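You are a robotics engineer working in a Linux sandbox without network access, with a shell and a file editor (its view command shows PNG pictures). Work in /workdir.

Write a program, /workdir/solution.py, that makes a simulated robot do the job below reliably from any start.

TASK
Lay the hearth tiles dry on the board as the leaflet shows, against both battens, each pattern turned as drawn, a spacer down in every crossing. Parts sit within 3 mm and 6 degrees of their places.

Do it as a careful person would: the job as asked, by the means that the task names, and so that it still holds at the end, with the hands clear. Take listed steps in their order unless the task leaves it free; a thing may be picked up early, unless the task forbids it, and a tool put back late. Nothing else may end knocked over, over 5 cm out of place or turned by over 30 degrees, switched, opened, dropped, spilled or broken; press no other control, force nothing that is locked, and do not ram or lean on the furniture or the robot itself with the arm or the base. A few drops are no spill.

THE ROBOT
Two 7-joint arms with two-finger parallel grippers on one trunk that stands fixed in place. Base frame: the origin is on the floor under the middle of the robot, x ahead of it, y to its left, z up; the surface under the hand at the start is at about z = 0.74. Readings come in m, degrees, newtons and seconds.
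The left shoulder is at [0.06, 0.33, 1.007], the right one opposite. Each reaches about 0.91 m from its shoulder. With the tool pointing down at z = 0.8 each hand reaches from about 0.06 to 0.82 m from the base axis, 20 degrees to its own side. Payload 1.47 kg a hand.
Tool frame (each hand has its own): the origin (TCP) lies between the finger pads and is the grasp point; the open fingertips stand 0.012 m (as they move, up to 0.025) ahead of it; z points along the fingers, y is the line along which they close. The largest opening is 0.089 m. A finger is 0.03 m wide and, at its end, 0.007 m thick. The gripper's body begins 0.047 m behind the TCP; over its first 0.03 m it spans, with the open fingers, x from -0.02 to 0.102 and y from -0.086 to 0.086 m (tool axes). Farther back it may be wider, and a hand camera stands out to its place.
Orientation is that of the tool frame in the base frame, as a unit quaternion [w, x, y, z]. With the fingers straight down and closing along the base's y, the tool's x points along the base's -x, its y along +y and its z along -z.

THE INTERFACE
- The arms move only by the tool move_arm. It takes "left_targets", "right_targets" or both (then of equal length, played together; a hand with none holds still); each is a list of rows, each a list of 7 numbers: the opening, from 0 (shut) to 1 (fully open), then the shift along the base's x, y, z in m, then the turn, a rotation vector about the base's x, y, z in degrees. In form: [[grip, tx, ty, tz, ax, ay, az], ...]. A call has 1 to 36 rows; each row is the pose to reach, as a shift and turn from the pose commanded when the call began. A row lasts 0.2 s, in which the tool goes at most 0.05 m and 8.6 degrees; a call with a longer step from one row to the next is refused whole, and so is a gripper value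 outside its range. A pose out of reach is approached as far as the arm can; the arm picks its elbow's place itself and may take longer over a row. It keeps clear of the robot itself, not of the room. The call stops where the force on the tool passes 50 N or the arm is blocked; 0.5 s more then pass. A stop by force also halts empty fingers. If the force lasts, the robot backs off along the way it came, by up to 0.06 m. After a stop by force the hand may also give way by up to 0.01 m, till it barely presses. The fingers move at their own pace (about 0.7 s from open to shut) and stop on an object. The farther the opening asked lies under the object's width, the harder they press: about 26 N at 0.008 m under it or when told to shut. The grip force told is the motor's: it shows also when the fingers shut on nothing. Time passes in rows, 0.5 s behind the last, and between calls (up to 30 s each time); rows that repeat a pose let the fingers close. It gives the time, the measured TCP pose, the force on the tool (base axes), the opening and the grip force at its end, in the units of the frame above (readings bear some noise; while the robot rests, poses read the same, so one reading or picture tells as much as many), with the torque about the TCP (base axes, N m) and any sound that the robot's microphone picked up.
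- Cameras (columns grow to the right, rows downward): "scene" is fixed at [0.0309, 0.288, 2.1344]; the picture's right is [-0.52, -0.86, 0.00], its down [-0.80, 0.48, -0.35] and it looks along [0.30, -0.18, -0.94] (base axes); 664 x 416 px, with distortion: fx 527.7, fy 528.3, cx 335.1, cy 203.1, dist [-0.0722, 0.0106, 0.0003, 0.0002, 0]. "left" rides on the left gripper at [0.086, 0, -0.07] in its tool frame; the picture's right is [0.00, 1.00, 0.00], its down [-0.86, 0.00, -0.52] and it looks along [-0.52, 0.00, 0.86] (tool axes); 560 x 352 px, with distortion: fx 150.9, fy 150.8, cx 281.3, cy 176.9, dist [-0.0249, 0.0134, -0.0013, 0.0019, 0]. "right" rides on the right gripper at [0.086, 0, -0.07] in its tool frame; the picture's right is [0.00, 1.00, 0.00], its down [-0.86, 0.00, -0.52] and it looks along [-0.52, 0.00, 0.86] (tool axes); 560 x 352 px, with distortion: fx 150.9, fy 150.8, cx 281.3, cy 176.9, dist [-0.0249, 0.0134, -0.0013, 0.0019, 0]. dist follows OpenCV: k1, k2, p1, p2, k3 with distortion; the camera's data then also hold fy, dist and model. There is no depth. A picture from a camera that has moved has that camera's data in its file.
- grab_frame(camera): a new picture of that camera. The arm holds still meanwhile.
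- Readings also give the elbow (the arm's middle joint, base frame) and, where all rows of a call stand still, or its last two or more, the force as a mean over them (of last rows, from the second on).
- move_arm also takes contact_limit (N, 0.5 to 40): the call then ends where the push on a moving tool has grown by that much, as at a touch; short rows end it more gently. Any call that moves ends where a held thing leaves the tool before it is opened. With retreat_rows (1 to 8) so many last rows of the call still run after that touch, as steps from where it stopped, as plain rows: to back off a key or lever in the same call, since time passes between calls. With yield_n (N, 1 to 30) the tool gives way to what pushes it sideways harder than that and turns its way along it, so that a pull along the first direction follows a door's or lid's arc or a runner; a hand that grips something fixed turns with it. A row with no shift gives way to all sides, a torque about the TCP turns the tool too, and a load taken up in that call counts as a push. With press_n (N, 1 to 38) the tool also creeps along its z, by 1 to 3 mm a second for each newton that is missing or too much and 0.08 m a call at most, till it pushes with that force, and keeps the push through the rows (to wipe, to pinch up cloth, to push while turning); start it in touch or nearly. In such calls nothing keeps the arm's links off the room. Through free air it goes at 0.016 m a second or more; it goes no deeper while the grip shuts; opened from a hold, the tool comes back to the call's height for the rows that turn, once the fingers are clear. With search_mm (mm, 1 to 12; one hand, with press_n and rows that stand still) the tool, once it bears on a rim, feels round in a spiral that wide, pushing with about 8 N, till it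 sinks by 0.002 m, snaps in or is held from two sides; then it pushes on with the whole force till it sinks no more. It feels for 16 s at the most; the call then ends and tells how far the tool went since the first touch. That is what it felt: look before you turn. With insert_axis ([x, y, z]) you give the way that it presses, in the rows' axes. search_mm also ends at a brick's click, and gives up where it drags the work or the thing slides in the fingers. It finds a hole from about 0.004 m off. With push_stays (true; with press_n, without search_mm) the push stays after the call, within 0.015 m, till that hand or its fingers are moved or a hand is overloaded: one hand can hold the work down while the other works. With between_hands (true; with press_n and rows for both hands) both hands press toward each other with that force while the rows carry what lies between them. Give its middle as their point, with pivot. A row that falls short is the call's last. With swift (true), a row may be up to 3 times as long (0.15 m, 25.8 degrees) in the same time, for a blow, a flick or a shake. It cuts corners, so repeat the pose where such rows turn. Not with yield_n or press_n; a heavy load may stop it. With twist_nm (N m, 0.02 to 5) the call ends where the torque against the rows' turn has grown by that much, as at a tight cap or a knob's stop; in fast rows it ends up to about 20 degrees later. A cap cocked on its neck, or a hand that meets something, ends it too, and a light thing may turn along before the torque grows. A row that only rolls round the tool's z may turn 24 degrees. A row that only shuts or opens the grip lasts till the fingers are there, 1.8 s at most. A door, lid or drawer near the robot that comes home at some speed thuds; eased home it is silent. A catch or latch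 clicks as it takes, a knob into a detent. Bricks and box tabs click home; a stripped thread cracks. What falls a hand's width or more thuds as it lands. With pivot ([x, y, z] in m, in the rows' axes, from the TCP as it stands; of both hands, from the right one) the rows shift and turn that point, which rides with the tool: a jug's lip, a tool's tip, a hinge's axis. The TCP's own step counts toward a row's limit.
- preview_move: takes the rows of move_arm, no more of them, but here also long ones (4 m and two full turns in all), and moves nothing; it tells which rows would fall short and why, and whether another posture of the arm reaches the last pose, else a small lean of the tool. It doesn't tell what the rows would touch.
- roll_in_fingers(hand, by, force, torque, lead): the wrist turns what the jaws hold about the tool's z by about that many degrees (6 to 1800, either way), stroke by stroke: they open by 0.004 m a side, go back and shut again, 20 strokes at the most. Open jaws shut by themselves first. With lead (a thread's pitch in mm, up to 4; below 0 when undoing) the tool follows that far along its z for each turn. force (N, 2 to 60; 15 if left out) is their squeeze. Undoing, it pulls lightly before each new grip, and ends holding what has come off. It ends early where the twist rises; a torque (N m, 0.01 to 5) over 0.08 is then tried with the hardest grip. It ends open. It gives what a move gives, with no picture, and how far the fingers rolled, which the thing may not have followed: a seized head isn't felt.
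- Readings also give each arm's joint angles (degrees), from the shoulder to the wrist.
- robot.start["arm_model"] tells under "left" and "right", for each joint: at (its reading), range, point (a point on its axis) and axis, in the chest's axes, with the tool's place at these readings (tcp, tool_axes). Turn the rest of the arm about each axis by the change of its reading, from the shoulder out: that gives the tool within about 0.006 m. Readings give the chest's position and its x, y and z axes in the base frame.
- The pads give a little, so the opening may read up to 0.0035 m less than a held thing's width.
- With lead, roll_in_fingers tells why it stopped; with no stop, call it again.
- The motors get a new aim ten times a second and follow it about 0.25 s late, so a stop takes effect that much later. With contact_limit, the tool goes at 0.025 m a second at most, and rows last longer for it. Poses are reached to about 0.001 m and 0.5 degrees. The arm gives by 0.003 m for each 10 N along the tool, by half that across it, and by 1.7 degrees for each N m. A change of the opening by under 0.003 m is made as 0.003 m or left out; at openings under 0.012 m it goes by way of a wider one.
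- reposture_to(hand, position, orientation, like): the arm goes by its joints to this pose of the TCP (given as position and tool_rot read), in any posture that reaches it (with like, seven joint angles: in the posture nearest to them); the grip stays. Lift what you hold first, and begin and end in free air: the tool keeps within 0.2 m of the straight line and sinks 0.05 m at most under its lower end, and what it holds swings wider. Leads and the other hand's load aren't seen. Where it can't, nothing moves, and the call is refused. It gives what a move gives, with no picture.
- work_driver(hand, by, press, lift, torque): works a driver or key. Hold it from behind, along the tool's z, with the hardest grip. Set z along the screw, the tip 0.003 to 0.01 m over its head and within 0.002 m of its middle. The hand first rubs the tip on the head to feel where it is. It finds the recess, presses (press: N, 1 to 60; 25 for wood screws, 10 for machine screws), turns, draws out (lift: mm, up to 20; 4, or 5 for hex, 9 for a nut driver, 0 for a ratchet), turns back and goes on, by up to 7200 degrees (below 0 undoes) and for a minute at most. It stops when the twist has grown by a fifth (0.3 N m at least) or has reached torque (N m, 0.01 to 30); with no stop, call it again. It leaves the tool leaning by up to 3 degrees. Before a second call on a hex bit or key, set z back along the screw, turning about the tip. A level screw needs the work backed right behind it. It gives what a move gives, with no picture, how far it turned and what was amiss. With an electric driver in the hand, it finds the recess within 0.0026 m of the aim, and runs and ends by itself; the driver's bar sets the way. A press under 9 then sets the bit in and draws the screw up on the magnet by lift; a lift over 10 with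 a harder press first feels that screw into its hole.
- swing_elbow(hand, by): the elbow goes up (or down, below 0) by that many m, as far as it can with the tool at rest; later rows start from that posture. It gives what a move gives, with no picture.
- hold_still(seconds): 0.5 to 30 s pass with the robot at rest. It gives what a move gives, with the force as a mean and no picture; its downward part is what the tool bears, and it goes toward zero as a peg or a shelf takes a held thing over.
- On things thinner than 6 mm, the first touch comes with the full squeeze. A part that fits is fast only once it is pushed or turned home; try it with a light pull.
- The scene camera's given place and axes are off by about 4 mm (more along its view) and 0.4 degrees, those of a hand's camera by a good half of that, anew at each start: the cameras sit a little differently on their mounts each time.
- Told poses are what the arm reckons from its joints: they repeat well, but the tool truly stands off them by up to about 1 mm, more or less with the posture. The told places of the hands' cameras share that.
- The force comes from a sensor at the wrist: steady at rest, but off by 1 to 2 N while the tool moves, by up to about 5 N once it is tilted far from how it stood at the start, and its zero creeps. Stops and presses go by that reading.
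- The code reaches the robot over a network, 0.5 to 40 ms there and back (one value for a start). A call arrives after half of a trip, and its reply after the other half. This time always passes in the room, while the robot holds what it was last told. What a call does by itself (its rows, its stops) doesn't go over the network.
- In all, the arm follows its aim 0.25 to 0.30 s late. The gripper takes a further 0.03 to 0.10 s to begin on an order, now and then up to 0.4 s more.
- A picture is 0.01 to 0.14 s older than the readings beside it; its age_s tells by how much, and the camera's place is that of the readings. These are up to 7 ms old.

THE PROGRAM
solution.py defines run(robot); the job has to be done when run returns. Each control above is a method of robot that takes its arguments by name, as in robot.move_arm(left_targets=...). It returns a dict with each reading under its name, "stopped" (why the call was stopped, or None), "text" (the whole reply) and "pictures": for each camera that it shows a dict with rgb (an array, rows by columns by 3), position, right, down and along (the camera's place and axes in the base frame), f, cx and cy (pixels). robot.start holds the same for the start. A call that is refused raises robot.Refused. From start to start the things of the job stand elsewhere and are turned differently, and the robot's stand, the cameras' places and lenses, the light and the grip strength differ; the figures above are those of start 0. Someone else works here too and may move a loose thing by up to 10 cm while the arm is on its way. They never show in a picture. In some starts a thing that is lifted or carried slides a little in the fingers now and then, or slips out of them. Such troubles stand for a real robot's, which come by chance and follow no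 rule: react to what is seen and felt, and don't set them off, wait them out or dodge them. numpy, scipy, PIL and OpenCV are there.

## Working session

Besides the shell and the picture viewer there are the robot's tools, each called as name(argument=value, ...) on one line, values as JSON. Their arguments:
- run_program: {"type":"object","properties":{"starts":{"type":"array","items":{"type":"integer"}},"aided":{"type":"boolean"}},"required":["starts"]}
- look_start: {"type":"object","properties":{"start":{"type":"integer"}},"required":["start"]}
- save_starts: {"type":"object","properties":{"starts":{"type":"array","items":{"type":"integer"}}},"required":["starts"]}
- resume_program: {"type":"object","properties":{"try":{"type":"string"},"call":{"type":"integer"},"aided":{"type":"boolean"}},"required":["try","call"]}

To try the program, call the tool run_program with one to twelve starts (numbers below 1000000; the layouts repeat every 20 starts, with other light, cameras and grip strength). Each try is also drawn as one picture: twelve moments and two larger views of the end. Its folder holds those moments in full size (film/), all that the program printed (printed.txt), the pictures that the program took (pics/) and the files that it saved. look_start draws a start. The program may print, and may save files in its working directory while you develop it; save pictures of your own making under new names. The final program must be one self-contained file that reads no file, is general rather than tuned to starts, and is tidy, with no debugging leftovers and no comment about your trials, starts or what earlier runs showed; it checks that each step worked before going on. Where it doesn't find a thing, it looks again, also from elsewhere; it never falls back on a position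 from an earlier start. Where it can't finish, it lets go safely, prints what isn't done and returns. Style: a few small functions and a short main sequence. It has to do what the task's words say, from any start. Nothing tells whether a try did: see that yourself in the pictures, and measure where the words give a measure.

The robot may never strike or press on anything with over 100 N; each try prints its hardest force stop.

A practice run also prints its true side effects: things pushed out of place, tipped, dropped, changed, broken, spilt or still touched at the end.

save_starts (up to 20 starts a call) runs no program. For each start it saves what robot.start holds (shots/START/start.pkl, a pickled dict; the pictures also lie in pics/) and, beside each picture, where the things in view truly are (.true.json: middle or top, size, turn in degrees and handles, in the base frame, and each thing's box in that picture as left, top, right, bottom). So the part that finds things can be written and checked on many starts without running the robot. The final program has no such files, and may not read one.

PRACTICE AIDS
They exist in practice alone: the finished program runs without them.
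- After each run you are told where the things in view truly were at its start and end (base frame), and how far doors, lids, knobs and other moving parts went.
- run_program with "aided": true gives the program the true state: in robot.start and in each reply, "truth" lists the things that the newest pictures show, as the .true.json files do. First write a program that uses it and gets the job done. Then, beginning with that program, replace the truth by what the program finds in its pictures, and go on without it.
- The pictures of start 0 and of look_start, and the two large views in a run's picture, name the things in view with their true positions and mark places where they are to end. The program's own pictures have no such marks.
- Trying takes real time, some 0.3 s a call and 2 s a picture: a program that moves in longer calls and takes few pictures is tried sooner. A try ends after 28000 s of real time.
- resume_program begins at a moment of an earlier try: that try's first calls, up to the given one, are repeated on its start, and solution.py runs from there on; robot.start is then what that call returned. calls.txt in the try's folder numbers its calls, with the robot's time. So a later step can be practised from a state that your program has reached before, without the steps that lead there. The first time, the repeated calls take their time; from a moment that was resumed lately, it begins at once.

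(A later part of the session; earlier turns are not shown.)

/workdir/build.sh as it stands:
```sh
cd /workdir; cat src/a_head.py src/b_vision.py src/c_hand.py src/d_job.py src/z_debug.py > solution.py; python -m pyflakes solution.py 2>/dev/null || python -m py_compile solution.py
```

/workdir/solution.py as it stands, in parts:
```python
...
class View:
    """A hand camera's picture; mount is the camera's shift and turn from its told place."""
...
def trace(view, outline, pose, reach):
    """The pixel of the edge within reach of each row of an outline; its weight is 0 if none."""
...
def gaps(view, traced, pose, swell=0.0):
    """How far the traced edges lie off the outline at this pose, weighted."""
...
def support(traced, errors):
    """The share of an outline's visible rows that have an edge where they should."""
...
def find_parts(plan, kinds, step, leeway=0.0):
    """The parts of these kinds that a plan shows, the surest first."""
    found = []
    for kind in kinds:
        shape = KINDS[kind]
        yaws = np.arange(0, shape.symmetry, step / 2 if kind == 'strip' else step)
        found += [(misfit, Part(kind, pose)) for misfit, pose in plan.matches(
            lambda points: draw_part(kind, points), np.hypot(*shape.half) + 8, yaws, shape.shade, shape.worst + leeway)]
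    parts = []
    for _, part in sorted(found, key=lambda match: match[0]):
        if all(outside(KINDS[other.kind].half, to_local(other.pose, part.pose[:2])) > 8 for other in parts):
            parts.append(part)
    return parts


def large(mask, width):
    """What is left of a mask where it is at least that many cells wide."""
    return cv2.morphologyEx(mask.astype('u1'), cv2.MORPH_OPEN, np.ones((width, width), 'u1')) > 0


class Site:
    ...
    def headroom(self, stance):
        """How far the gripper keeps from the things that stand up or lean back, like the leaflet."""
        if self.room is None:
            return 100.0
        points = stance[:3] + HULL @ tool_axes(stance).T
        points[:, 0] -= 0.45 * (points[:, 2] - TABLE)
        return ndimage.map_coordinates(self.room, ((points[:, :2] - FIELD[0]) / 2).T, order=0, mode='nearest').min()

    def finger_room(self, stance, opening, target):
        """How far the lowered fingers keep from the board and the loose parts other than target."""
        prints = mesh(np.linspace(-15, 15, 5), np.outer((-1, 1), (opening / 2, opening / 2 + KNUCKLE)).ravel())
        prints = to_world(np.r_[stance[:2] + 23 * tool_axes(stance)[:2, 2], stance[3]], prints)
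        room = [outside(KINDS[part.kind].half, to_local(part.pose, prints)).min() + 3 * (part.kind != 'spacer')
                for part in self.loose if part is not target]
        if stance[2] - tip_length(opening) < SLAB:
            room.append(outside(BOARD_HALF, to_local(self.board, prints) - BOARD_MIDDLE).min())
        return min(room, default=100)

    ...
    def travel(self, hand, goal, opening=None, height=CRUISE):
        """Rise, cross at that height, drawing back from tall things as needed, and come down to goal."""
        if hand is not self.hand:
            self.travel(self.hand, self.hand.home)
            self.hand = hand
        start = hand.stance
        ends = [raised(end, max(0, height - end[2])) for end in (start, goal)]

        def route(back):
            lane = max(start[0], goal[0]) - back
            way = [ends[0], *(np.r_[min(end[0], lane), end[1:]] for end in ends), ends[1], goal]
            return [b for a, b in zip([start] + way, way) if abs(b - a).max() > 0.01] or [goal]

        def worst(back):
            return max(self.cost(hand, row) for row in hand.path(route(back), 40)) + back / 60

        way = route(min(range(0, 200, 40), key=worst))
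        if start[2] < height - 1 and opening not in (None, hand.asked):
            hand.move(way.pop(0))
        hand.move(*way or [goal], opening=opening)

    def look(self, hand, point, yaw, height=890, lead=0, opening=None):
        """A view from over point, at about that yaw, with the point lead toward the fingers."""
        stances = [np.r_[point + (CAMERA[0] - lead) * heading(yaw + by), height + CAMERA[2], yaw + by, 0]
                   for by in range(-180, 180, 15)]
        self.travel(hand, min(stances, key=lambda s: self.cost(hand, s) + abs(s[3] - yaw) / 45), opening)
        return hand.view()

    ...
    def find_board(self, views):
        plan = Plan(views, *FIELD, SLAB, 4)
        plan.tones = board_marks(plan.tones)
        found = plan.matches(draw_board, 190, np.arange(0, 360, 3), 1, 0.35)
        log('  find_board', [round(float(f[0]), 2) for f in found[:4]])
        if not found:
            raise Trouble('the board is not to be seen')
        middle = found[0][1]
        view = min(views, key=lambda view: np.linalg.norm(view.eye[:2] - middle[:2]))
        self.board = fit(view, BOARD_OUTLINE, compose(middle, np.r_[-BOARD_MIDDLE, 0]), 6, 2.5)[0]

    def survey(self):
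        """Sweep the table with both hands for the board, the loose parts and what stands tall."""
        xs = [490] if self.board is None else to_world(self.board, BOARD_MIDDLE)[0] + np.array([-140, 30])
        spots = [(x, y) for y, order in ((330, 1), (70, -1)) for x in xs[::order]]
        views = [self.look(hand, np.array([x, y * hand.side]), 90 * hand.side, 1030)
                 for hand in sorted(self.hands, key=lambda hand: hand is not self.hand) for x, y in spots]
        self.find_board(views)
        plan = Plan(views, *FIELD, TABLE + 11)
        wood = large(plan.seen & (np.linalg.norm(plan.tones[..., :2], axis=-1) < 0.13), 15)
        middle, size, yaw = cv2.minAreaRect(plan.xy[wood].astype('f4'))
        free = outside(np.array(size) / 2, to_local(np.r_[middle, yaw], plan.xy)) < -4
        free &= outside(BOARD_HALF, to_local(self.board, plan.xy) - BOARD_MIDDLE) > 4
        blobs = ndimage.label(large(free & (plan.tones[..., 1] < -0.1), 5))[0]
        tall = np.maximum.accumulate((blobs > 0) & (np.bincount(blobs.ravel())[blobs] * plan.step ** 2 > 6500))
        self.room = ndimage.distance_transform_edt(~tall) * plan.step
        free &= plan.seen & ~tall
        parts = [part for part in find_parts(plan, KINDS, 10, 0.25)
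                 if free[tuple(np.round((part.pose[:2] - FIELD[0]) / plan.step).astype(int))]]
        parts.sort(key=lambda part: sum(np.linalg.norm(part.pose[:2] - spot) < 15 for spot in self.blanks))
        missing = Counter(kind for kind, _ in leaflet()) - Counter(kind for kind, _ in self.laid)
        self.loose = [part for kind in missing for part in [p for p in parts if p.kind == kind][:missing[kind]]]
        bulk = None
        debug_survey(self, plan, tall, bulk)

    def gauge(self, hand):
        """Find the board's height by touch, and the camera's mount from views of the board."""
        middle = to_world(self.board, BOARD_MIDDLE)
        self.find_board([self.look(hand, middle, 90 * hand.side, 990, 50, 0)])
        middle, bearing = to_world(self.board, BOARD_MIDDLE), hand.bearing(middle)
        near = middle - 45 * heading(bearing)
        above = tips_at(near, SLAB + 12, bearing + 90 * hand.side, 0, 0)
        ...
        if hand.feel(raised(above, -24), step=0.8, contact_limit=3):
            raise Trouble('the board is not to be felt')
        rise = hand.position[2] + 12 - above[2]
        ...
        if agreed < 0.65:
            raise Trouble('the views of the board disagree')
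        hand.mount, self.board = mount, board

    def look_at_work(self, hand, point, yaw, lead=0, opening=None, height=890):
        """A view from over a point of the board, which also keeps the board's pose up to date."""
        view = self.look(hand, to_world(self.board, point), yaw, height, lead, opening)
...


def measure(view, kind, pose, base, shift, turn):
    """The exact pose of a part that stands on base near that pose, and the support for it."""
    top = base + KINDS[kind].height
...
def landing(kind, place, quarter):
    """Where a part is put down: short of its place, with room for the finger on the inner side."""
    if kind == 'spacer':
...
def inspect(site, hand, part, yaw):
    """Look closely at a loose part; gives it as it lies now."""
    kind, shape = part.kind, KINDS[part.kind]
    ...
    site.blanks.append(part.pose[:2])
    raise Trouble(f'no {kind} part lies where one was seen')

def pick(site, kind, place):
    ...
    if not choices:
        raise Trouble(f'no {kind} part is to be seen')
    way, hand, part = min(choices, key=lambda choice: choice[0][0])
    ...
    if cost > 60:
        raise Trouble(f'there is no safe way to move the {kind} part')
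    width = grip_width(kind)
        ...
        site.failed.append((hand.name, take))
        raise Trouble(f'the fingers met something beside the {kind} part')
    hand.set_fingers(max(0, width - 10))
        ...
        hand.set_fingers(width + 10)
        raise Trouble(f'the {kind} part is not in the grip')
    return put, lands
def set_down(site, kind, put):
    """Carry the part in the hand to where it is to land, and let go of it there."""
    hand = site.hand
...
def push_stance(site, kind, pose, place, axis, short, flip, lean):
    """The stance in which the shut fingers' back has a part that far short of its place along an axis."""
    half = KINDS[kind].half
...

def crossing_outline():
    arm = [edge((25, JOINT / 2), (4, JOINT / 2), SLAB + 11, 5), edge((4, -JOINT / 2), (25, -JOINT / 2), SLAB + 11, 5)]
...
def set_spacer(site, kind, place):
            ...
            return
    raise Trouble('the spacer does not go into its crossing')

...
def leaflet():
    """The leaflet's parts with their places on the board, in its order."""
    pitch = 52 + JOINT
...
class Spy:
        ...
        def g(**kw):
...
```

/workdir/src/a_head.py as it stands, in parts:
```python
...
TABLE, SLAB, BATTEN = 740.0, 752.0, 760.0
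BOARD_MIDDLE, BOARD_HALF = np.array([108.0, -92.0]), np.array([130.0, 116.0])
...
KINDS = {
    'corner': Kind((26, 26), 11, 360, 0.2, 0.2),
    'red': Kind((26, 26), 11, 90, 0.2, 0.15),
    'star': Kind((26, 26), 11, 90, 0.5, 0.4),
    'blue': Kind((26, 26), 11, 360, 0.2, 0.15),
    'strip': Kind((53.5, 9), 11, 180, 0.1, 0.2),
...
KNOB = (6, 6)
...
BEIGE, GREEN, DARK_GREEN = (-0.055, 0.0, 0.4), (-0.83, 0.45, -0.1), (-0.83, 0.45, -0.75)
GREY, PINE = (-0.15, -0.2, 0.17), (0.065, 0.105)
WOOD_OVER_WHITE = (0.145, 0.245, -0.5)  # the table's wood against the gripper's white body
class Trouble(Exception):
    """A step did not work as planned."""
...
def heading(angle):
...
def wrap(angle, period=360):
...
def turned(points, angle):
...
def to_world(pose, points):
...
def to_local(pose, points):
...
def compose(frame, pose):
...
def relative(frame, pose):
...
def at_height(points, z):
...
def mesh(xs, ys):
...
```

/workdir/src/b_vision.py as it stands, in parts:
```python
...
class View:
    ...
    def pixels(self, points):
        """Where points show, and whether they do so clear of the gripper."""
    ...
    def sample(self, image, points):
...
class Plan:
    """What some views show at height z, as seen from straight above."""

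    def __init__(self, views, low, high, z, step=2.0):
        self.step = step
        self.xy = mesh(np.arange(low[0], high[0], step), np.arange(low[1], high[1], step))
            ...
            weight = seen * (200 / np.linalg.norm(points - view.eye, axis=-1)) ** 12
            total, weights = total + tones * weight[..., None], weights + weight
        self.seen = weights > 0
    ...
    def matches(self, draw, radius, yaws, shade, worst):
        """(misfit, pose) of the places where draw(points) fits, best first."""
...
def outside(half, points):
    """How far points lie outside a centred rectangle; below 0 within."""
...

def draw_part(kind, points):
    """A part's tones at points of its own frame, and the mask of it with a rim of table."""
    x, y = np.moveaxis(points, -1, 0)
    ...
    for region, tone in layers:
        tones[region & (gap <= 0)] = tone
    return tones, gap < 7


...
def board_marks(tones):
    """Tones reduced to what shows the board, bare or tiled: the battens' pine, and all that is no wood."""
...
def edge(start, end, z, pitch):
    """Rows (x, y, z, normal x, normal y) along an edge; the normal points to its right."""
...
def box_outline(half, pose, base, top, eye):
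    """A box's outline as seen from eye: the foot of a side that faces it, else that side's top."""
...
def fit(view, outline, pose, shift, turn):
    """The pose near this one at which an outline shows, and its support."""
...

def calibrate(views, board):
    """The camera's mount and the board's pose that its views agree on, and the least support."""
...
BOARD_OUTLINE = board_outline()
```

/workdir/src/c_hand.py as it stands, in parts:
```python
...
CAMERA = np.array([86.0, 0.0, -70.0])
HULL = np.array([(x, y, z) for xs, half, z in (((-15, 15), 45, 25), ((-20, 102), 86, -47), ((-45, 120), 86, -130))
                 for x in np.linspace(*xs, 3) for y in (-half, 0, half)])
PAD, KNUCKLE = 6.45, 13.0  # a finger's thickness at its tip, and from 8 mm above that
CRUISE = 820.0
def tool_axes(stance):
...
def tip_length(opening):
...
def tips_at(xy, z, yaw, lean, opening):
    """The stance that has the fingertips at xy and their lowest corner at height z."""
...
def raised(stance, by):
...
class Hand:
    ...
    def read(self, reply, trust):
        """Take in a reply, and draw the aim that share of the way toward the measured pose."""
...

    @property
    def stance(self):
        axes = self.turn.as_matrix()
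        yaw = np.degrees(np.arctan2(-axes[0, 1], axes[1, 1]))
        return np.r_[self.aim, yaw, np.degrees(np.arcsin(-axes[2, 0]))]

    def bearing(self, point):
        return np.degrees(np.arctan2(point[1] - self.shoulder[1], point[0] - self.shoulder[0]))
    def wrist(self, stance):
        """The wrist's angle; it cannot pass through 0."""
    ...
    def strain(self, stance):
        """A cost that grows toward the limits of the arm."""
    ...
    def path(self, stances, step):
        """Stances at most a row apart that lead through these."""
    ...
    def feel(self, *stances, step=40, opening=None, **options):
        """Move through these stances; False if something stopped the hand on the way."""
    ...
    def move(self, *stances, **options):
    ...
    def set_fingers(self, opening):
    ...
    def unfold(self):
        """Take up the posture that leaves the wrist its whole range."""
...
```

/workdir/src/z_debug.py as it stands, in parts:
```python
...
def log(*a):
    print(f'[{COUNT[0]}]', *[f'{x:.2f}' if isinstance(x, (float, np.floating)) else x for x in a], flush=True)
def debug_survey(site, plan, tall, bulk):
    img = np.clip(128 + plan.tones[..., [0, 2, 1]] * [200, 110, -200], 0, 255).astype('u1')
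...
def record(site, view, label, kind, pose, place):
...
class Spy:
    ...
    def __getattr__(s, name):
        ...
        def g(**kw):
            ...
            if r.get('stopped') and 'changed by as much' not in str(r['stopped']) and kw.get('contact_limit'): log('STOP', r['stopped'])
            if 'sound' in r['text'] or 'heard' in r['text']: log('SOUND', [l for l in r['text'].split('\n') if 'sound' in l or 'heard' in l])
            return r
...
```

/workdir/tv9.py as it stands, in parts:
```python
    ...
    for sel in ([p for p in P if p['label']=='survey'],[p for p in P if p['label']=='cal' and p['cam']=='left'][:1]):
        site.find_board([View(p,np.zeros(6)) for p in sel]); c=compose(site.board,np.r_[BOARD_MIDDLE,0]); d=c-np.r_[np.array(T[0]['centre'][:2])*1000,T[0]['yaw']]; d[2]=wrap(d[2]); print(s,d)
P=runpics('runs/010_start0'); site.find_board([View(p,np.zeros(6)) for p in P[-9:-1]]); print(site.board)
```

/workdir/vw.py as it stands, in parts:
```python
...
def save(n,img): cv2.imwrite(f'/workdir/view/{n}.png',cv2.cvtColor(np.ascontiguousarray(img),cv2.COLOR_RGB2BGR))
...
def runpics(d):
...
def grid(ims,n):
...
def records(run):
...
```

```bash
cd /workdir && python - <<'EOF'
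s=open('src/b_vision.py').read()
s=s.replace('''def draw_part(kind, points):
    """A part's tones at points of its own frame, and the mask of it with a rim of table."""''','''def draw_part(kind, points, ground=WOOD):
    """A part's tones over its ground's at points of its own frame, and the mask of it with a rim."""''')
s=s.replace('''        tones[region & (gap <= 0)] = tone
    return tones, gap < 7
''','''        tones[region & (gap <= 0)] = np.subtract(tone, ground)
    return tones, gap < (7 if ground == WOOD else 3)
''')
s=s.replace('''    def __init__(self, views, low, high, z, step=2.0):
        self.step = step''','''    def __init__(self, views, low, high, z, step=2.0, ground=WOOD):
        self.step, self.ground = step, ground''')
s=s.replace("total, weights = total + tones * weight[..., None], weights + weight","total, weights = total + (tones - ground) * weight[..., None], weights + weight")
s=s.replace('''def calibrate(''','''def board_shows(view, rows, board):
    """Whether each side of the board that is in view has the colours of its edge across it."""
    points = to_world(board, rows[:, None, :2] + rows[:, None, 3:] * np.array([[-4], [4]]))
    points = at_height(points, rows[:, 2:3])
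    tones, seen = view.sample(view.tones, points)
    inner = np.where(rows[:, 2:3] > SLAB, PINE, GREY[:2])
    steps = ((tones[:, 0, :2] - tones[:, 1, :2]) * inner).sum(1) / (inner ** 2).sum(1)
    sharp = seen.all(1) & (np.linalg.norm(np.diff(view.pixels(points)[0], axis=1)[:, 0], axis=1) > 3)
    sides = [steps[sharp & (rows[:, 3:] @ heading(angle) > 0.5)] for angle in (0, 90, 180, 270)]
    return all(np.median(side) > 0.2 for side in sides if len(side) > 5)


def calibrate(''')
open('src/b_vision.py','w').write(s)
s=open('src/a_head.py').read()
s=s.replace("GREY, PINE = (-0.15, -0.2, 0.17), (0.065, 0.105)","WOOD, GREY, PINE = (0.0, 0.0, 0.0), (-0.15, -0.2, 0.17), (0.065, 0.105)")
open('src/a_head.py','w').write(s)
s=open('src/c_hand.py').read()
s=s.replace('''    def bearing(self''','''    @property
    def holds(self):
        return self.opening > self.asked + 4

    def bearing(self''')
open('src/c_hand.py','w').write(s)
EOF
cat > src/d_job.py <<'EOF'


# ---------------------------------------------------------------- the work place

Part = namedtuple('Part', 'kind pose base', defaults=[TABLE])
LEANS = (0, 6, -6, 12, -12, 20, -20)
FIELD = (180, -560), (900, 620)


def part_matches(plan, kind, yaws, leeway):
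    shape = KINDS[kind]
    return plan.matches(lambda points: draw_part(kind, points, plan.ground),
                        np.hypot(*shape.half) + 8, yaws, shape.shade, shape.worst + leeway)


def find_parts(plan, kinds, step, leeway=0.0):
    """The parts of these kinds that a plan shows, the surest first."""
    found = [(misfit, Part(kind, pose)) for kind in kinds for misfit, pose in part_matches(
        plan, kind, np.arange(0, KINDS[kind].symmetry, step / 2 if kind == 'strip' else step), leeway)]
    parts = []
    for _, part in sorted(found, key=lambda match: match[0]):
        if all(outside(KINDS[other.kind].half, to_local(other.pose, part.pose[:2])) > 8 for other in parts):
            parts.append(part)
    return parts


def large(mask, width):
    """What is left of a mask where it is at least that many cells wide."""
    return cv2.morphologyEx(mask.astype('u1'), cv2.MORPH_OPEN, np.ones((width, width), 'u1')) > 0


class Site:
    """The two hands, and what is known of the table. Laid parts have their pose in the board's frame."""

    def __init__(self, robot):
        self.hands = [Hand(robot, 'right'), Hand(robot, 'left')]
        self.hand = self.hands[0]
        self.board, self.room, self.landed, self.taken = None, None, None, None
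        self.loose, self.laid, self.failed, self.blanks = [], [], [], []

    # ---- getting about

    def headroom(self, stance):
        """How far the gripper keeps from the things that stand up or lean back, like the leaflet."""
        if self.room is None:
            return 100.0
        points = stance[:3] + HULL @ tool_axes(stance).T
        points[:, 0] -= 0.45 * (points[:, 2] - TABLE)
        return ndimage.map_coordinates(self.room, ((points[:, :2] - FIELD[0]) / 2).T, order=0, mode='nearest').min()

    def finger_room(self, stance, opening, target):
        """How far the lowered fingers keep from the board and the loose parts other than target."""
        prints = mesh(np.linspace(-15, 15, 5), np.outer((-1, 1), (opening / 2, opening / 2 + KNUCKLE)).ravel())
        prints = to_world(np.r_[stance[:2] + 23 * tool_axes(stance)[:2, 2], stance[3]], prints)
        room = [outside(KINDS[part.kind].half, to_local(part.pose, prints)).min() + 3 * (part.kind != 'spacer')
                for part in self.loose if part is not target]
        if stance[2] - tip_length(opening) < SLAB:
            room.append(outside(BOARD_HALF, to_local(self.board, prints) - BOARD_MIDDLE).min())
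        return min(room, default=100)

    def cost(self, hand, stance):
        setbacks = sum(name == hand.name and np.linalg.norm(old[:3] - stance[:3]) < 40
                       and abs(wrap(old[3] - stance[3])) < 40 for name, old in self.failed)
        return hand.strain(stance) + np.interp(self.headroom(stance), (0, 8, 35), (30, 5, 0)) + 6 * setbacks

    def travel(self, hand, goal, opening=None, height=CRUISE):
        """Rise, cross at that height, drawing back from tall things as needed, and come down to goal."""
        if hand is not self.hand:
            self.travel(self.hand, self.hand.home)
            self.hand = hand
        start = hand.stance
        ends = [raised(end, max(0, height - end[2])) for end in (start, goal)]

        def route(back):
            lane = max(start[0], goal[0]) - back
            way = [ends[0], *(np.r_[min(end[0], lane), end[1:]] for end in ends), ends[1], goal]
            return [b for a, b in zip([start] + way, way) if abs(b - a).max() > 0.01] or [goal]

        def worst(back):
            return max(self.cost(hand, row) for row in hand.path(route(back), 40)) + back / 60

        way = route(min(range(0, 200, 40), key=worst))
        if start[2] < height - 1 and opening not in (None, hand.asked):
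            hand.move(way.pop(0))
        hand.move(*way or [goal], opening=opening)

    def look(self, hand, point, yaw, height=890, lead=0, opening=None):
        """A view from over point, at about that yaw, with the point lead toward the fingers."""
        stances = [np.r_[point + (CAMERA[0] - lead) * heading(yaw + by), height + CAMERA[2], yaw + by, 0]
                   for by in range(-180, 180, 15)]
        self.travel(hand, min(stances, key=lambda s: self.cost(hand, s) + abs(s[3] - yaw) / 45), opening)
        return hand.view()

    # ---- the board

    def board_edges(self, view):
        """The rows of the board's outline that no part on the board hides in this view."""
        rows = BOARD_OUTLINE
        share = (SLAB + 11 - rows[:, 2:3]) / (view.eye[2] - rows[:, 2:3])
        over = rows[:, :2] + share * (to_local(self.board, view.eye[:2]) - rows[:, :2])
        hidden = [outside(KINDS[part.kind].half, to_local(part.pose, over)) < 7
                  for part in self.laid + [self.landed] if part]
        return rows[~np.any(hidden + [rows[:, 2] < 0], axis=0)]

    def find_board(self, views):
        """Find the board anywhere at first, later within a push of where it was."""
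        plan = Plan(views, *FIELD, SLAB, 4)
        plan.tones = board_marks(plan.tones)
        known = self.board is not None
        yaws = self.board[2] + np.arange(-30, 31, 3) if known else np.arange(0, 360, 3)
        fits = []
        for misfit, middle in plan.matches(draw_board, 190, yaws, 1, 0.45):
            if len(fits) < 4 and not (known and np.linalg.norm(to_local(self.board, middle[:2]) - BOARD_MIDDLE) > 150):
                view = min(views, key=lambda view: np.linalg.norm(view.eye[:2] - middle[:2]))
                board, agreed = fit(view, BOARD_OUTLINE, compose(middle, np.r_[-BOARD_MIDDLE, 0]), 6, 2.5)
                fits.append((misfit + (1 - agreed) / 2, board))
        log('  find_board', [round(float(f[0]), 2) for f in fits])
        doubt, board = min(fits, key=lambda found: found[0], default=(1, None))
        if doubt > 0.55:
            raise Trouble('the board is not to be seen')
        self.board = board

    def look_for_board(self, hand):
        middle = to_world(self.board, BOARD_MIDDLE)
        self.find_board([self.look(hand, middle + (0, y * hand.side), 90 * hand.side, 990) for y in (-80, 60)])

    def follow_board(self, view):
        """Bring the board's pose up to date by a close view; False if it is not where it was."""
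        rows = self.board_edges(view)
        board, agreed = fit(view, rows, self.board, 2, 0.6)
        shows = board_shows(view, rows, board)
        if not shows or agreed < 0.8 or abs(relative(self.board, board)).max() > 1.2: log('  board', self.hand.name, relative(self.board, board), agreed, shows)
        if shows:
            self.board = board
        return shows

    def look_at_work(self, hand, point, yaw, lead=0, opening=None, height=890):
        """A view from over a point of the board, which also keeps the board's pose up to date."""
        view = self.look(hand, to_world(self.board, point), yaw, height, lead, opening)
        if not self.follow_board(view):
            self.look_for_board(hand)
            view = self.look(hand, to_world(self.board, point), yaw, height, lead, opening)
            self.follow_board(view)
        return view

    def gauge(self, hand):
        """Find the board's height by touch, and the camera's mount from views of the board."""
        self.look_for_board(hand)
        middle = to_world(self.board, BOARD_MIDDLE)
        bearing = hand.bearing(middle)
        above = tips_at(middle - 45 * heading(bearing), SLAB + 12, bearing + 90 * hand.side, 0, 0)
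        self.travel(hand, above, 0)
        if hand.feel(raised(above, -18), step=0.8, contact_limit=3) or abs(hand.position[2] + 12 - above[2]) > 4:
            raise Trouble('the board is not to be felt')
        rise = hand.position[2] + 12 - above[2]
        hand.rise, hand.aim = hand.rise + rise, hand.aim - (0, 0, rise)
        views = [self.look(hand, middle + turned(offset, bearing), bearing + turn * hand.side, height)
                 for *offset, turn, height in ((-70, -55, 25, 900), (-70, 55, 25, 990), (-20, 70, 115, 900),
                                               (-20, -70, 115, 990), (50, -45, 205, 900), (50, 45, 205, 970))]
        self.find_board(views)
        mount, board, agreed = calibrate(views, self.board)
        log('gauge', hand.name, rise, mount, board, agreed)
        if agreed < 0.65:
            raise Trouble('the views of the board disagree')
        hand.mount, self.board = mount, board

    # ---- the table

    def survey(self):
        """Sweep the table with both hands for the board, the loose parts and what stands tall."""
        xs = [490] if self.board is None else to_world(self.board, BOARD_MIDDLE)[0] + np.array([-140, 30])
        spots = [(x, y) for y, order in ((330, 1), (70, -1)) for x in xs[::order]]
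        views = [self.look(hand, np.array([x, y * hand.side]), 90 * hand.side, 1030)
                 for hand in sorted(self.hands, key=lambda hand: hand is not self.hand) for x, y in spots]
        self.find_board(views)
        plan = Plan(views, *FIELD, TABLE + 11)
        wood = large(plan.seen & (np.linalg.norm(plan.tones[..., :2], axis=-1) < 0.13), 15)
        middle, size, yaw = cv2.minAreaRect(plan.xy[wood].astype('f4'))
        free = outside(np.array(size) / 2, to_local(np.r_[middle, yaw], plan.xy)) < -4
        free &= outside(BOARD_HALF, to_local(self.board, plan.xy) - BOARD_MIDDLE) > 4
        blobs = ndimage.label(large(free & (plan.tones[..., 1] < -0.1), 5))[0]
        tall = np.maximum.accumulate((blobs > 0) & (np.bincount(blobs.ravel())[blobs] * plan.step ** 2 > 6500))
        self.room = ndimage.distance_transform_edt(~tall) * plan.step
        free &= plan.seen & ~tall
        parts = [part for part in find_parts(plan, KINDS, 10, 0.25)
                 if free[tuple(np.round((part.pose[:2] - FIELD[0]) / plan.step).astype(int))]]
        parts.sort(key=lambda part: sum(np.linalg.norm(part.pose[:2] - spot) < 15 for spot in self.blanks))
        missing = Counter(kind for kind, _ in leaflet()) - Counter(part.kind for part in self.laid)
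        self.loose = [part for kind in missing for part in [p for p in parts if p.kind == kind][:missing[kind]]]
        debug_survey(self, plan, tall)


def measure(view, kind, pose, base, shift, turn):
    """The exact pose of a part that stands on base near that pose, and the support for it."""
    top = base + KINDS[kind].height
    half, foot = (KNOB, top) if kind == 'spacer' else (KINDS[kind].half, base)
    for reach in ((shift, turn), (1.5, 2)):
        pose, agreed = fit(view, box_outline(half, pose, foot, top, view.eye), pose, *reach)
    return pose, agreed


def locate(site, view, kind, pose, reach):
    """The pose on the board of a part that lies within reach of that pose, turned much like it; else None."""
    world = compose(site.board, pose)
    span = max(KINDS[kind].half) * 1.3 + reach + 5
    plan = Plan([view], world[:2] - span, world[:2] + span, SLAB + 11, 0.8, GREY)
    for misfit, found in part_matches(plan, kind, world[2] + np.arange(-12, 12.1, 1.5), 0.1):
        if np.linalg.norm(found[:2] - world[:2]) < reach:
            MISFIT[0] = misfit
            return pose + np.r_[to_local(site.board, found[:2]) - pose[:2], found[2] - world[2]]
    return None


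# ---------------------------------------------------------------- taking and putting down

Grip = namedtuple('Grip', 'kind quarter lean lands')


def grip_width(kind):
    return 2 * (KNOB if kind == 'spacer' else KINDS[kind].half)[1]


def grip_stance(grip, pose, base):
    depth = 15.5 if grip.kind == 'spacer' else 3.5
    return tips_at(pose[:2], base + depth, pose[2] + grip.quarter, grip.lean, grip_width(grip.kind))


def put_stance(site, grip):
    return grip_stance(grip, compose(site.board, grip.lands), SLAB + 2.4 * (grip.kind == 'spacer'))


def landing(kind, place, quarter):
    """Where a part is put down: short of its place, with room for the finger on the inner side."""
    if kind == 'spacer':
        return place
    closing = abs(heading(place[2] + quarter + 90)) > 0.5
    return place + np.r_[np.where(closing, 16, 8) * (1, -1), 0]


def grips(site, hand, part, place):
    """(cost, grip) for each way of moving a part."""
    kind = part.kind
    for quarter in range(0, 360, 180 if kind == 'strip' else 90):
        for lean in LEANS:
            take = grip_stance(Grip(kind, quarter, lean, None), part.pose, part.base)
            cost = site.cost(hand, take)
            cost += np.interp(site.finger_room(take, grip_width(kind) + 10, part), (-5, 1, 4, 12), (40, 10, 2, 0))
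            for twist in range(0, 360, KINDS[kind].symmetry):
                grip = Grip(kind, quarter, lean, landing(kind, place + (0, 0, twist), quarter))
                put = put_stance(site, grip)
                effort = np.linalg.norm(put[:2] - take[:2]) / 100 + abs(hand.wrist(put) - hand.wrist(take)) / 180
                yield cost + site.cost(hand, put) + effort, grip


def best_grip(site, hand, part, place):
    return min(grips(site, hand, part, place), key=lambda way: way[0])


def inspect(site, hand, part, yaw):
    """Look closely at a loose part; gives it as it lies now."""
    kind, shape = part.kind, KINDS[part.kind]
    lead = max(0, shape.half[0] - 26)
    for _ in range(3):
        view = site.look(hand, part.pose[:2], yaw, lead=lead, opening=grip_width(kind) + 10)
        plan = Plan([view], part.pose[:2] - 150, part.pose[:2] + 150, TABLE + shape.height, 1.5)
        seen = min((other for other in find_parts(plan, [kind], 7.5)
                    if outside(BOARD_HALF, to_local(site.board, other.pose[:2]) - BOARD_MIDDLE) > 0),
                   default=None, key=lambda other: np.linalg.norm(other.pose[:2] - part.pose[:2]))
        site.loose = [other for other in site.loose if other is not part]
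        if seen is None:
            break
        pose, agreed = measure(view, kind, seen.pose, TABLE, 4, 8)
        record(site, view, 'inspect', kind, pose, pose)
        moved, part = np.linalg.norm(pose[:2] - part.pose[:2]), Part(kind, pose)
        if moved > 4 or agreed < 0.7: log('  inspect', kind, pose, moved, agreed)
        site.loose.append(part)
        if moved < (4 if kind == 'spacer' else 12) and agreed > 0.5:
            return part
    site.blanks.append(part.pose[:2])
    raise Trouble(f'no {kind} part lies where one was seen')


def pick(site, kind, place):
    """Pick up the handiest part of a kind; gives the grip on it."""
    choices = [(*best_grip(site, hand, part, place), hand, part)
               for part in site.loose if part.kind == kind for hand in site.hands]
    if not choices:
        raise Trouble(f'no {kind} part is to be seen')
    _, grip, hand, part = min(choices, key=lambda choice: choice[0])
    part = inspect(site, hand, part, part.pose[2] + grip.quarter)
    cost, grip = best_grip(site, hand, part, place)
    if cost > 60:
        raise Trouble(f'there is no safe way to move the {kind} part')
    width, take = grip_width(kind), grip_stance(grip, part.pose, part.base)
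    site.travel(hand, raised(take, 32), width + 10)
    if not hand.feel(take, step=3, contact_limit=5):
        site.failed.append((hand.name, take))
        raise Trouble(f'the fingers met something beside the {kind} part')
    hand.set_fingers(max(0, width - 10))
    site.loose, site.taken = [other for other in site.loose if other is not part], take
    log('  pick', hand.name, cost, take, hand.opening)
    if not -4 < hand.opening - width < 2.5:
        hand.set_fingers(width + 10)
        raise Trouble(f'the {kind} part is not in the grip')
    return grip


def carry(site, grip, goal):
    """Take the part in the hand to goal, just clear of all that stands on the table and the board."""
    tallest = SLAB + 28.4 if any(part.kind == 'spacer' for part in site.laid) else TABLE + 26
    site.travel(site.hand, goal, height=grip_stance(grip, np.zeros(3), tallest + 8)[2])
    if not site.hand.holds:
        raise Trouble(f'the {grip.kind} part slipped from the fingers')


def set_down(site, grip):
    """Carry the part in the hand to where it is to land, and let go of it there."""
    hand = site.hand
    carry(site, grip, raised(put_stance(site, grip), 20))
    view = hand.view()
    record(site, view, 'held', grip.kind, grip.lands, grip.lands)
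    if not board_shows(view, site.board_edges(view), site.board):
        log('  board is not seen in the held view')
        site.look_at_work(hand, grip.lands[:2], hand.stance[3])
        carry(site, grip, raised(put_stance(site, grip), 20))
    put = put_stance(site, grip)
    touched = not (hand.feel(raised(put, 5), step=4, contact_limit=3) and hand.feel(raised(put, -5), step=1, contact_limit=3))
    if abs(hand.position[2] - put[2] - 1) > 1: log('  down', touched, hand.position - put[:3], hand.opening)
    if not touched or hand.position[2] > put[2] + 6:
        raise Trouble(f'the {grip.kind} part did not come down on the board')
    hand.set_fingers(grip_width(grip.kind) + 6)
    site.landed = Part(grip.kind, grip.lands, SLAB)


def put_back(site):
    """Return what the hand still holds to where it was taken from."""
    hand = site.hand
    if hand.holds:
        site.travel(hand, raised(site.taken, 20))
        hand.feel(raised(site.taken, -5), step=1.5, contact_limit=3)
        hand.set_fingers(hand.opening + 10)


# ---------------------------------------------------------------- laying

INWARD = np.array([[-1.0, 0.0], [0.0, 1.0]])


def push_stance(site, part, place, axis, short, flip, lean):
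    """The stance in which the shut fingers' back has a part that far short of its place along an axis."""
    half = KINDS[part.kind].half
    point = part.pose[:2] - INWARD[1 - axis] * max(0, 18 - half[1 - axis])
    point[axis] = place[axis]
    point -= INWARD[axis] * (half[axis] + PAD + short)
    return tips_at(to_world(site.board, point), SLAB + 5, site.board[2] + 90 * (1 - axis) + flip, lean, 0)


def look_at_landed(site, hand, yaw, place):
    """Look at the part that is being laid; gives how far it is short of its place along each axis."""
    part = site.landed
    view = site.look_at_work(hand, part.pose[:2], yaw, max(0, KINDS[part.kind].half[0] - 26), 0)
    record(site, view, 'landed', part.kind, part.pose, place)
    pose = locate(site, view, part.kind, part.pose, 22)
    if pose is None:
        site.landed = None
        raise Trouble(f'the {part.kind} part is not where it was put down')
    site.landed = part._replace(pose=pose)
    return INWARD @ (place - pose)[:2], wrap(pose[2] - place[2], KINDS[part.kind].symmetry)


def push(site, place, axis):
    """Push the landed part to its place along one of the board's axes."""
    ways = [(hand, flip, lean) for hand in site.hands for flip in (0, 180) for lean in LEANS]
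    hand, *way = min(ways, key=lambda way: 3 * (way[0] is not site.hand) + site.cost(
        way[0], push_stance(site, site.landed, place, axis, 0, *way[1:])))
    short, turn = look_at_landed(site, hand, push_stance(site, site.landed, place, axis, 0, *way)[3], place)
    part = site.landed
    skew = KINDS[part.kind].half[1 - axis] * abs(np.sin(np.radians(turn)))
    start = push_stance(site, part, place, axis, short[axis] + skew + 5, *way)
    site.travel(hand, raised(start, 16), 0)
    hand.move(start, step=3, contact_limit=5)
    free = hand.feel(push_stance(site, part, place, axis, 0, *way), step=1.5, contact_limit=4)
    hand.move(start, raised(start, 20))
    log('  push', hand.name, axis, *way, 'from', short, turn, MISFIT[0], '' if free else 'STOPPED')
    part.pose[axis], part.pose[2] = place[axis], part.pose[2] - turn


def lay_tile(site, kind, place):
    """Put a tile or strip down near its place and push it home, toward one batten, then the other."""
    if not site.landed:
        set_down(site, pick(site, kind, place))
    axes = (0, 1)
    for _ in range(3):
        for axis in axes:
            push(site, place, axis)
        short, turn = look_at_landed(site, site.hand, site.hand.stance[3], place)
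        log('  LAID', short, turn, MISFIT[0])
        axes = [axis for axis in (0, 1) if short[axis] > 1.2 or abs(turn) > 3.5]
        if not axes:
            site.laid.append(site.landed)
            site.landed = None
            return
    raise Trouble(f'the {kind} part does not go home')


def crossing_outline():
    arm = [edge((25, JOINT / 2), (4, JOINT / 2), SLAB + 11, 5), edge((4, -JOINT / 2), (25, -JOINT / 2), SLAB + 11, 5)]
    arm = np.vstack(arm)
    return np.vstack([np.c_[turned(arm[:, :2], a), arm[:, 2], turned(arm[:, 3:], a)] for a in (0, 90, 180, 270)])


def set_spacer(site, kind, place):
    grip = pick(site, kind, place)
    hand = site.hand
    record(site, hand.view(), 'gripped', kind, grip.lands, place)
    view = site.look_at_work(hand, place[:2], put_stance(site, grip)[3], height=900)
    crossing, agreed = fit(view, crossing_outline(), compose(site.board, grip.lands), 2, 2)
    record(site, view, 'crossing', kind, grip.lands, place)
    log('  crossing', relative(site.board, crossing) - grip.lands, agreed)
    for shift in [(0, 0), (0, 0), (1, 0), (-1, 0), (0, 1), (0, -1), (1, 1), (-1, -1), (1, -1), (-1, 1)]:
        put = grip_stance(grip, compose(crossing, np.r_[shift, 0]), SLAB + 2.4)
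        if hand.position[2] > put[2] + 16:
            carry(site, grip, raised(put, 12))
        else:
            hand.move(np.r_[hand.stance[:2], put[2] + 12, hand.stance[3:]], raised(put, 12))
        record(site, hand.view(), 'held', kind, grip.lands, place)
        hand.feel(raised(put, -4), step=0.8, contact_limit=3)
        log('  insert', shift, hand.position - put[:3])
        if hand.position[2] < put[2] + 2.5:
            hand.set_fingers(22)
            record(site, site.look_at_work(hand, place[:2], put[3]), 'after', kind, grip.lands, place)
            site.laid.append(Part(kind, place, SLAB + 2.4))
            return
    raise Trouble('the spacer does not go into its crossing')


# ---------------------------------------------------------------- the job

JOINT = 3.3


def leaflet():
    """The leaflet's parts with their places on the board, in its order."""
    pitch = 52 + JOINT
    rows = [[('corner', 0), ('red', 0), ('red', 0), ('corner', -90)],
            [('star', 0), ('blue', 0), ('blue', 180), ('star', 0)],
            [('corner', 90), ('red', 0), ('red', 0), ('corner', 180)]]
    for r, row in enumerate(rows):
        for c, (kind, yaw) in enumerate(row):
            yield kind, np.array([26 + pitch * c, -26 - pitch * r, yaw])
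        for c in range(1, 4) if r else ():
            yield 'spacer', np.array([pitch * c - JOINT / 2, JOINT / 2 - pitch * r, 0])
    length, width = 2 * np.array(KINDS['strip'].half)
    for c in range(2):
        yield 'strip', np.array([length / 2 + (length + 1.5) * c, JOINT - 3 * pitch - width / 2 - 0.6, 0])


def run(robot):
    site = Site(robot)
    for hand in site.hands:
        hand.unfold()
    site.survey()
    for hand in site.hands[::-1]:
        for attempt in range(3):
            try:
                site.gauge(hand)
                break
            except Trouble as trouble:
                log('TROUBLE', trouble)
    site.survey()
    for kind, place in leaflet():
        log(kind, place)
        for attempt in range(3):
            try:
                (set_spacer if kind == 'spacer' else lay_tile)(site, kind, place)
                break
            except Trouble as trouble:
                log('TROUBLE', trouble)
                record(site, site.hand.view(), 'trouble', kind, None, place)
                if SLIPPED[0]:
                    record(site, site.look(site.hand, site.hand.position[:2], site.hand.stance[3], 930), 'slipped', kind, None, place)
                    return
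                put_back(site)
                site.survey()
        else:
            break
    for y in (-50, 50):
        record(site, site.look(site.hand, to_world(site.board, BOARD_MIDDLE) + (0, y), 90 * site.hand.side, 930), 'end', None, None, None)
    site.travel(site.hand, site.hand.home)
EOF
python - <<'EOF'
z=open('/workdir/src/z_debug.py').read()
z=z.replace("def debug_survey(site, plan, tall, bulk):","MISFIT = [0]; SLIPPED = [False]\ndef debug_survey(site, plan, tall):")
z=z.replace("            if 'sound' in","            if r.get('stopped') and ('left' in str(r['stopped']).replace('left hand', '').replace('left tool', '') or 'slip' in str(r['stopped'])) and 'changed by as much' not in str(r['stopped']): SLIPPED[0] = True\n            if 'sound' in")
open('/workdir/src/z_debug.py','w').write(z)
EOF
sh build.sh
```

```text
(no output)
```

run_program(starts=[1], aided=true)

```text
start 1: the program ran to its end; ended at 174 s after 111 calls; force stops 0; side effects: none; picture: runs/014_start1/film.png
truly, at the start (base frame, m): tile layout board middle [0.525, -0.019, 0.75], turned -91.0 degrees; black and red corner tile middle [0.491, 0.275, 0.745], turned -88.0 degrees; plain red tile middle [0.406, 0.194, 0.745], turned -5.0 degrees; plain red tile middle [0.42, -0.285, 0.745], turned -89.0 degrees; black and red corner tile middle [0.343, -0.221, 0.745], turned 59.0 degrees; beige star tile middle [0.636, -0.304, 0.745], turned -47.0 degrees; blue half rosette tile middle [0.723, 0.154, 0.745], turned 57.0 degrees; blue half rosette tile middle [0.463, -0.215, 0.745], turned -1.0 degrees; beige star tile middle [0.326, 0.215, 0.745], turned -72.0 degrees; black and red corner tile middle [0.558, 0.169, 0.745], turned -69.0 degrees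; plain red tile middle [0.708, 0.236, 0.745], turned 180.0 degrees; plain red tile middle [0.552, -0.272, 0.745], turned 88.0 degrees; black and red corner tile middle [0.575, -0.197, 0.745], turned -5.0 degrees; green tile spacer middle [0.317, 0.071, 0.753], turned 22.0 degrees; green tile spacer middle [0.325, 0.119, 0.753], turned -160.0 degrees; green tile spacer middle [0.371, 0.061, 0.753], turned -100.0 degrees
truly, at the end (base frame, m): tile layout board middle [0.525, -0.019, 0.75], turned -91.0 degrees; black and red corner tile middle [0.491, 0.275, 0.745], turned -88.0 degrees; plain red tile middle [0.42, -0.285, 0.745], turned -89.0 degrees; black and red corner tile middle [0.343, -0.221, 0.745], turned 59.0 degrees; beige star tile middle [0.636, -0.304, 0.745], turned -47.0 degrees; blue half rosette tile middle [0.723, 0.154, 0.745], turned 57.0 degrees; blue half rosette tile middle [0.463, -0.215, 0.745], turned -1.0 degrees; black and red corner tile middle [0.569, 0.097, 0.765], turned -83.0 degrees; plain red tile middle [0.552, -0.272, 0.745], turned 88.0 degrees; black and red corner tile middle [0.575, -0.197, 0.745], turned -5.0 degrees; green tile spacer middle [0.317, 0.071, 0.753], turned 22.0 degrees; green tile spacer middle [0.325, 0.119, 0.753], turned -160.0 degrees; green tile spacer middle [0.371, 0.061, 0.753], turned -100.0 degrees; green tile spacer middle [0.298, -0.023, 0.753], turned 58.0 degrees; green tile spacer middle [0.297, -0.135, 0.753], turned 138.0 degrees; green tile spacer middle [0.357, -0.137, 0.753], turned 38.0 degrees
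[11]   find_board [0.13, 0.43, 0.57, 0.64]
[11] survey [617.33  86.21 268.41] {'corner': 4, 'red': 4, 'star': 2, 'blue': 2, 'strip': 2, 'spacer': 6}
[15]   find_board [0.07]
[29]   find_board [0.07]
[29] gauge left 0.00 [ 2.01  0.44 -0.37 -0.12  0.09 -0.17] [619.52  85.05 268.43] 0.91
[34]   find_board [0.09]
[48]   find_board [0.27]
[48] gauge right -0.70 [ 1.81 -1.04  3.18 -0.11  0.02 -0.11] [619.22  84.73 268.43] 0.42
[48] TROUBLE the views of the board disagree
[52]   find_board [0.12]
[66]   find_board [0.27]
[66] gauge right 0.20 [ 2.23 -0.97  3.   -0.05  0.09 -0.01] [619.17  84.75 268.48] 0.44
[66] TROUBLE the views of the board disagree
[70]   find_board [0.08]
[84]   find_board [0.25]
[84] gauge right -0.30 [ 1.72 -0.94  3.42 -0.08  0.01 -0.07] [619.2   84.79 268.44] 0.53
[84] TROUBLE the views of the board disagree
[101]   find_board [0.1]
[101] survey [617.86  85.82 268.37] {'corner': 4, 'red': 4, 'star': 2, 'blue': 2, 'strip': 2, 'spacer': 6}
[101] corner [ 26. -26.   0.]
[107]   pick left 1.23 [557.32 167.6  766.8  290.68   0.  ] 52.10
[108] STOP stopped in row 7 (left hand): the held thing left the tool; the commanded pose is now the measured one
[108] TROUBLE the left hand did not get through
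```

```bash
cd /workdir && cat > t1.py <<'EOF'
from vw import *
from solution import *
R=records(14)
for r in R: print(r['call'],r['label'],r['stance'].round(1),r['opening'],[ (t['centre'],t['yaw'],t['tilt'],t['foot_top_z']) for t in r['truth'] if 'corner' in t['name'] and t['centre'][2]>0.75])
P=runpics('runs/014_start1')
right=[p for p in P if p['cam']=='right'][6:12]
vs=[View(p,np.array([1.81,-1.04,3.18,-0.11,0.02,-0.11]),-0.7) for p in right]
b=np.array([619.22,84.73,268.43])
sup=[fit(v,BOARD_OUTLINE,b,1,.3)[1] for v in vs]; print(sup)
v=vs[int(np.argmin(sup))]
im=v.picture['rgb'].copy()
uv,seen=v.pixels(at_height(to_world(b,BOARD_OUTLINE[:,:2]),BOARD_OUTLINE[:,2]))
for u in uv[seen]: im[int(u[1]+.5),int(u[0]+.5)]=(0,255,255)
save('a',grid([im]+[r['picture']['rgb'] for r in R[1:4]],2))
EOF
python t1.py; tail -12 runs/014_start1/calls.txt
```

```text
104 inspect [587.3  85.2 820.1 -70.   -0. ] 61.9 []
109 trouble [574.3  52.7 799.2 -91.8  -0. ] 42.0 [([0.569, 0.097, 0.765], -83.0, 0, [0.76, 0.771])]
111 slipped [571.6 -33.2 859.9 -91.7  -0. ] 42.0 [([0.569, 0.097, 0.765], -83.0, 0, [0.76, 0.771])]
[np.float64(1.0), np.float64(1.0), np.float64(0.9565217391304348), np.float64(1.0), np.float64(1.0), np.float64(0.9672131147540983)]
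100 151.0 s move_arm
101 151.0 s grab_frame
102 162.6 s move_arm
103 164.3 s move_arm
104 164.3 s grab_frame
105 166.6 s move_arm
106 169.5 s move_arm
107 170.9 s move_arm
108 172.6 s move_arm
109 172.6 s grab_frame
110 174.4 s move_arm
111 174.4 s grab_frame
```

View /workdir/view/a.png

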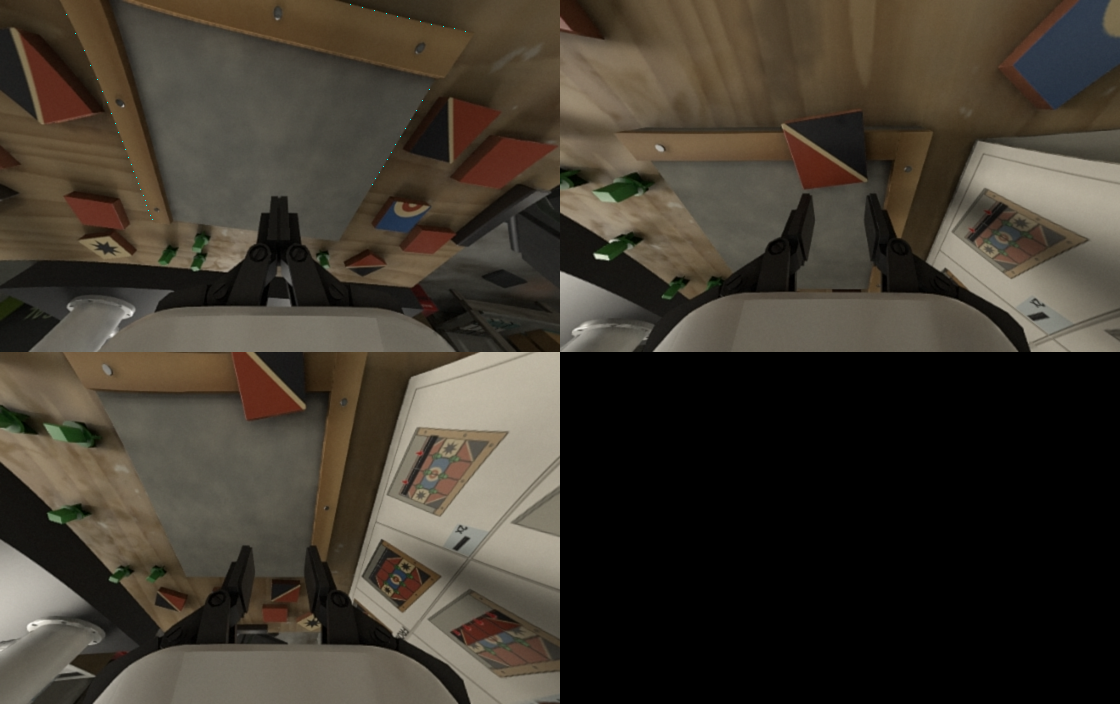

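```bash
cd /workdir && cat > t1.py <<'EOF'
from vw import *
from solution import *
P=runpics('runs/014_start1')
for cam,k,rise in (('left',6,0),('right',6,-.7),('right',14,.2),('right',22,-.3)):
    right=[p for p in P if p['cam']==cam][k:k+6]
    vs=[View(p,np.zeros(6),rise) for p in right]
    m,b,a=calibrate(vs,np.array([619.22,84.73,268.43]))
    print(cam,m,b,a)
    for v in vs:
        f,s=fit(v,BOARD_OUTLINE,b,2,.5)
        t=trace(v,BOARD_OUTLINE,b,2.4); g=gaps(v,t,b)
        print('   ',v.eye,relative(b,f),round(s,2),round(support(t,g),2),np.array([np.median(g[k]) if k.sum() else np.nan for n in ((0,-1),(1,0),(0,1),(-1,0)) for k in [(t.weights>0)&(BOARD_OUTLINE[:,3:]@n>.5)]]),v.picture.get('age_s'))
EOF
python t1.py
```

```text
left [ 2.27  0.84 -0.16 -0.19  0.16 -0.13] [619.51  85.3  268.42] 0.0
    [550.51  48.09 901.18] [-0.01 -0.12  0.06] 0.92 0.94 [ 0.21   nan -0.   -0.03] 0.045
    [465.91 -63.91 991.47] [ 0.07  0.13 -0.05] 1.0 1.0 [-0.05  0.02  0.01   nan] 0.044
    [538.01 -87.96 901.08] [-0.16 -0.07  0.03] 0.98 0.98 [-0.02 -0.07 -0.01  0.1 ] 0.035
    [592.31 -17.19 970.68] [ 0.08  0.08 -0.01] 1.0 1.0 [  nan  0.02  0.01 -0.06] 0.024
    [ 383.33  330.15 1030.57] [0. 0. 0.] 0.0 0.0 [nan nan nan nan] 0.017
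    [ 554.14  329.75 1031.57] [0. 0. 0.] 0.0 0.0 [nan nan nan nan] 0.016
right [ 1.17 -0.56  3.52 -0.13 -0.02 -0.05] [618.64  85.06 268.42] 0.7846153846153846
    [468.27  25.45 896.81] [ 0.   -0.02  0.06] 1.0 1.0 [-0.17   nan -0.04   nan] 0.02
    [546.57 -90.34 987.2 ] [-0.5  -0.11  0.02] 1.0 0.98 [ 0.24 -0.18  0.11   nan] 0.019
    [588.35 -30.96 896.6 ] [ 0.01  0.31 -0.03] 0.96 0.96 [  nan -0.16  0.06 -0.13] 0.046
    [537.66  44.13 966.9 ] [-0.07  0.41 -0.06] 1.0 0.8 [0.02 0.16  nan 0.5 ] 0.034
    [526.99  62.07 986.8 ] [ 0.34 -0.18  0.06] 1.0 0.99 [ 0.19   nan  0.08 -0.2 ] 0.019
    [526.88 -77.45 986.71] [-0.61 -0.14  0.02] 0.95 0.92 [ 0.18 -0.27  0.03   nan] 0.024
right [ 1.97 -0.13  2.69 -0.12  0.1   0.03] [618.68  85.04 268.46] 0.8888888888888888
    [470.34  26.04 896.63] [0.   0.18 0.04] 1.0 0.95 [-0.32   nan  0.15   nan] 0.033
    [548.15 -91.06 987.34] [-0.67  0.01  0.02] 1.0 0.98 [ 0.04 -0.32  0.19   nan] 0.022
    [589.03 -31.75 896.14] [ 0.09  0.43 -0.04] 0.91 0.91 [  nan -0.14  0.13 -0.23] 0.026
    [538.35  44.26 967.53] [-0.01  0.21 -0.07] 0.94 0.95 [0.05 0.06  nan 0.32] 0.013
    [528.38  62.44 987.23] [ 0.39 -0.34  0.01] 0.99 0.95 [ 0.37   nan -0.05 -0.18] 0.035
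    [528.67 -77.77 987.43] [-0.54 -0.43  0.07] 0.97 0.92 [ 0.27 -0.16 -0.08   nan] 0.024
right [ 1.75 -0.34  3.17 -0.15  0.1  -0.07] [619.    84.99 268.37] 0.0
    [469.54  25.53 896.51] [0.   0.03 0.01] 1.0 1.0 [-0.14   nan -0.04   nan] 0.03
    [548.24 -91.17 987.01] [-0.3  -0.21  0.01] 1.0 0.93 [ 0.42 -0.01  0.06   nan] 0.019
    [588.82 -31.45 896.82] [-0.07  0.23 -0.02] 0.93 0.93 [  nan -0.2   0.07 -0.03] 0.023
    [538.74  43.65 967.02] [ 0.25  0.07 -0.08] 0.97 0.97 [0.15 0.19  nan 0.07] 0.034
    [ 388.05 -332.45 1027.51] [0. 0. 0.] 0.0 0.0 [nan nan nan nan] 0.017
    [ 558.75 -331.95 1027.31] [0. 0. 0.] 0.0 0.0 [nan nan nan nan] 0.016
```

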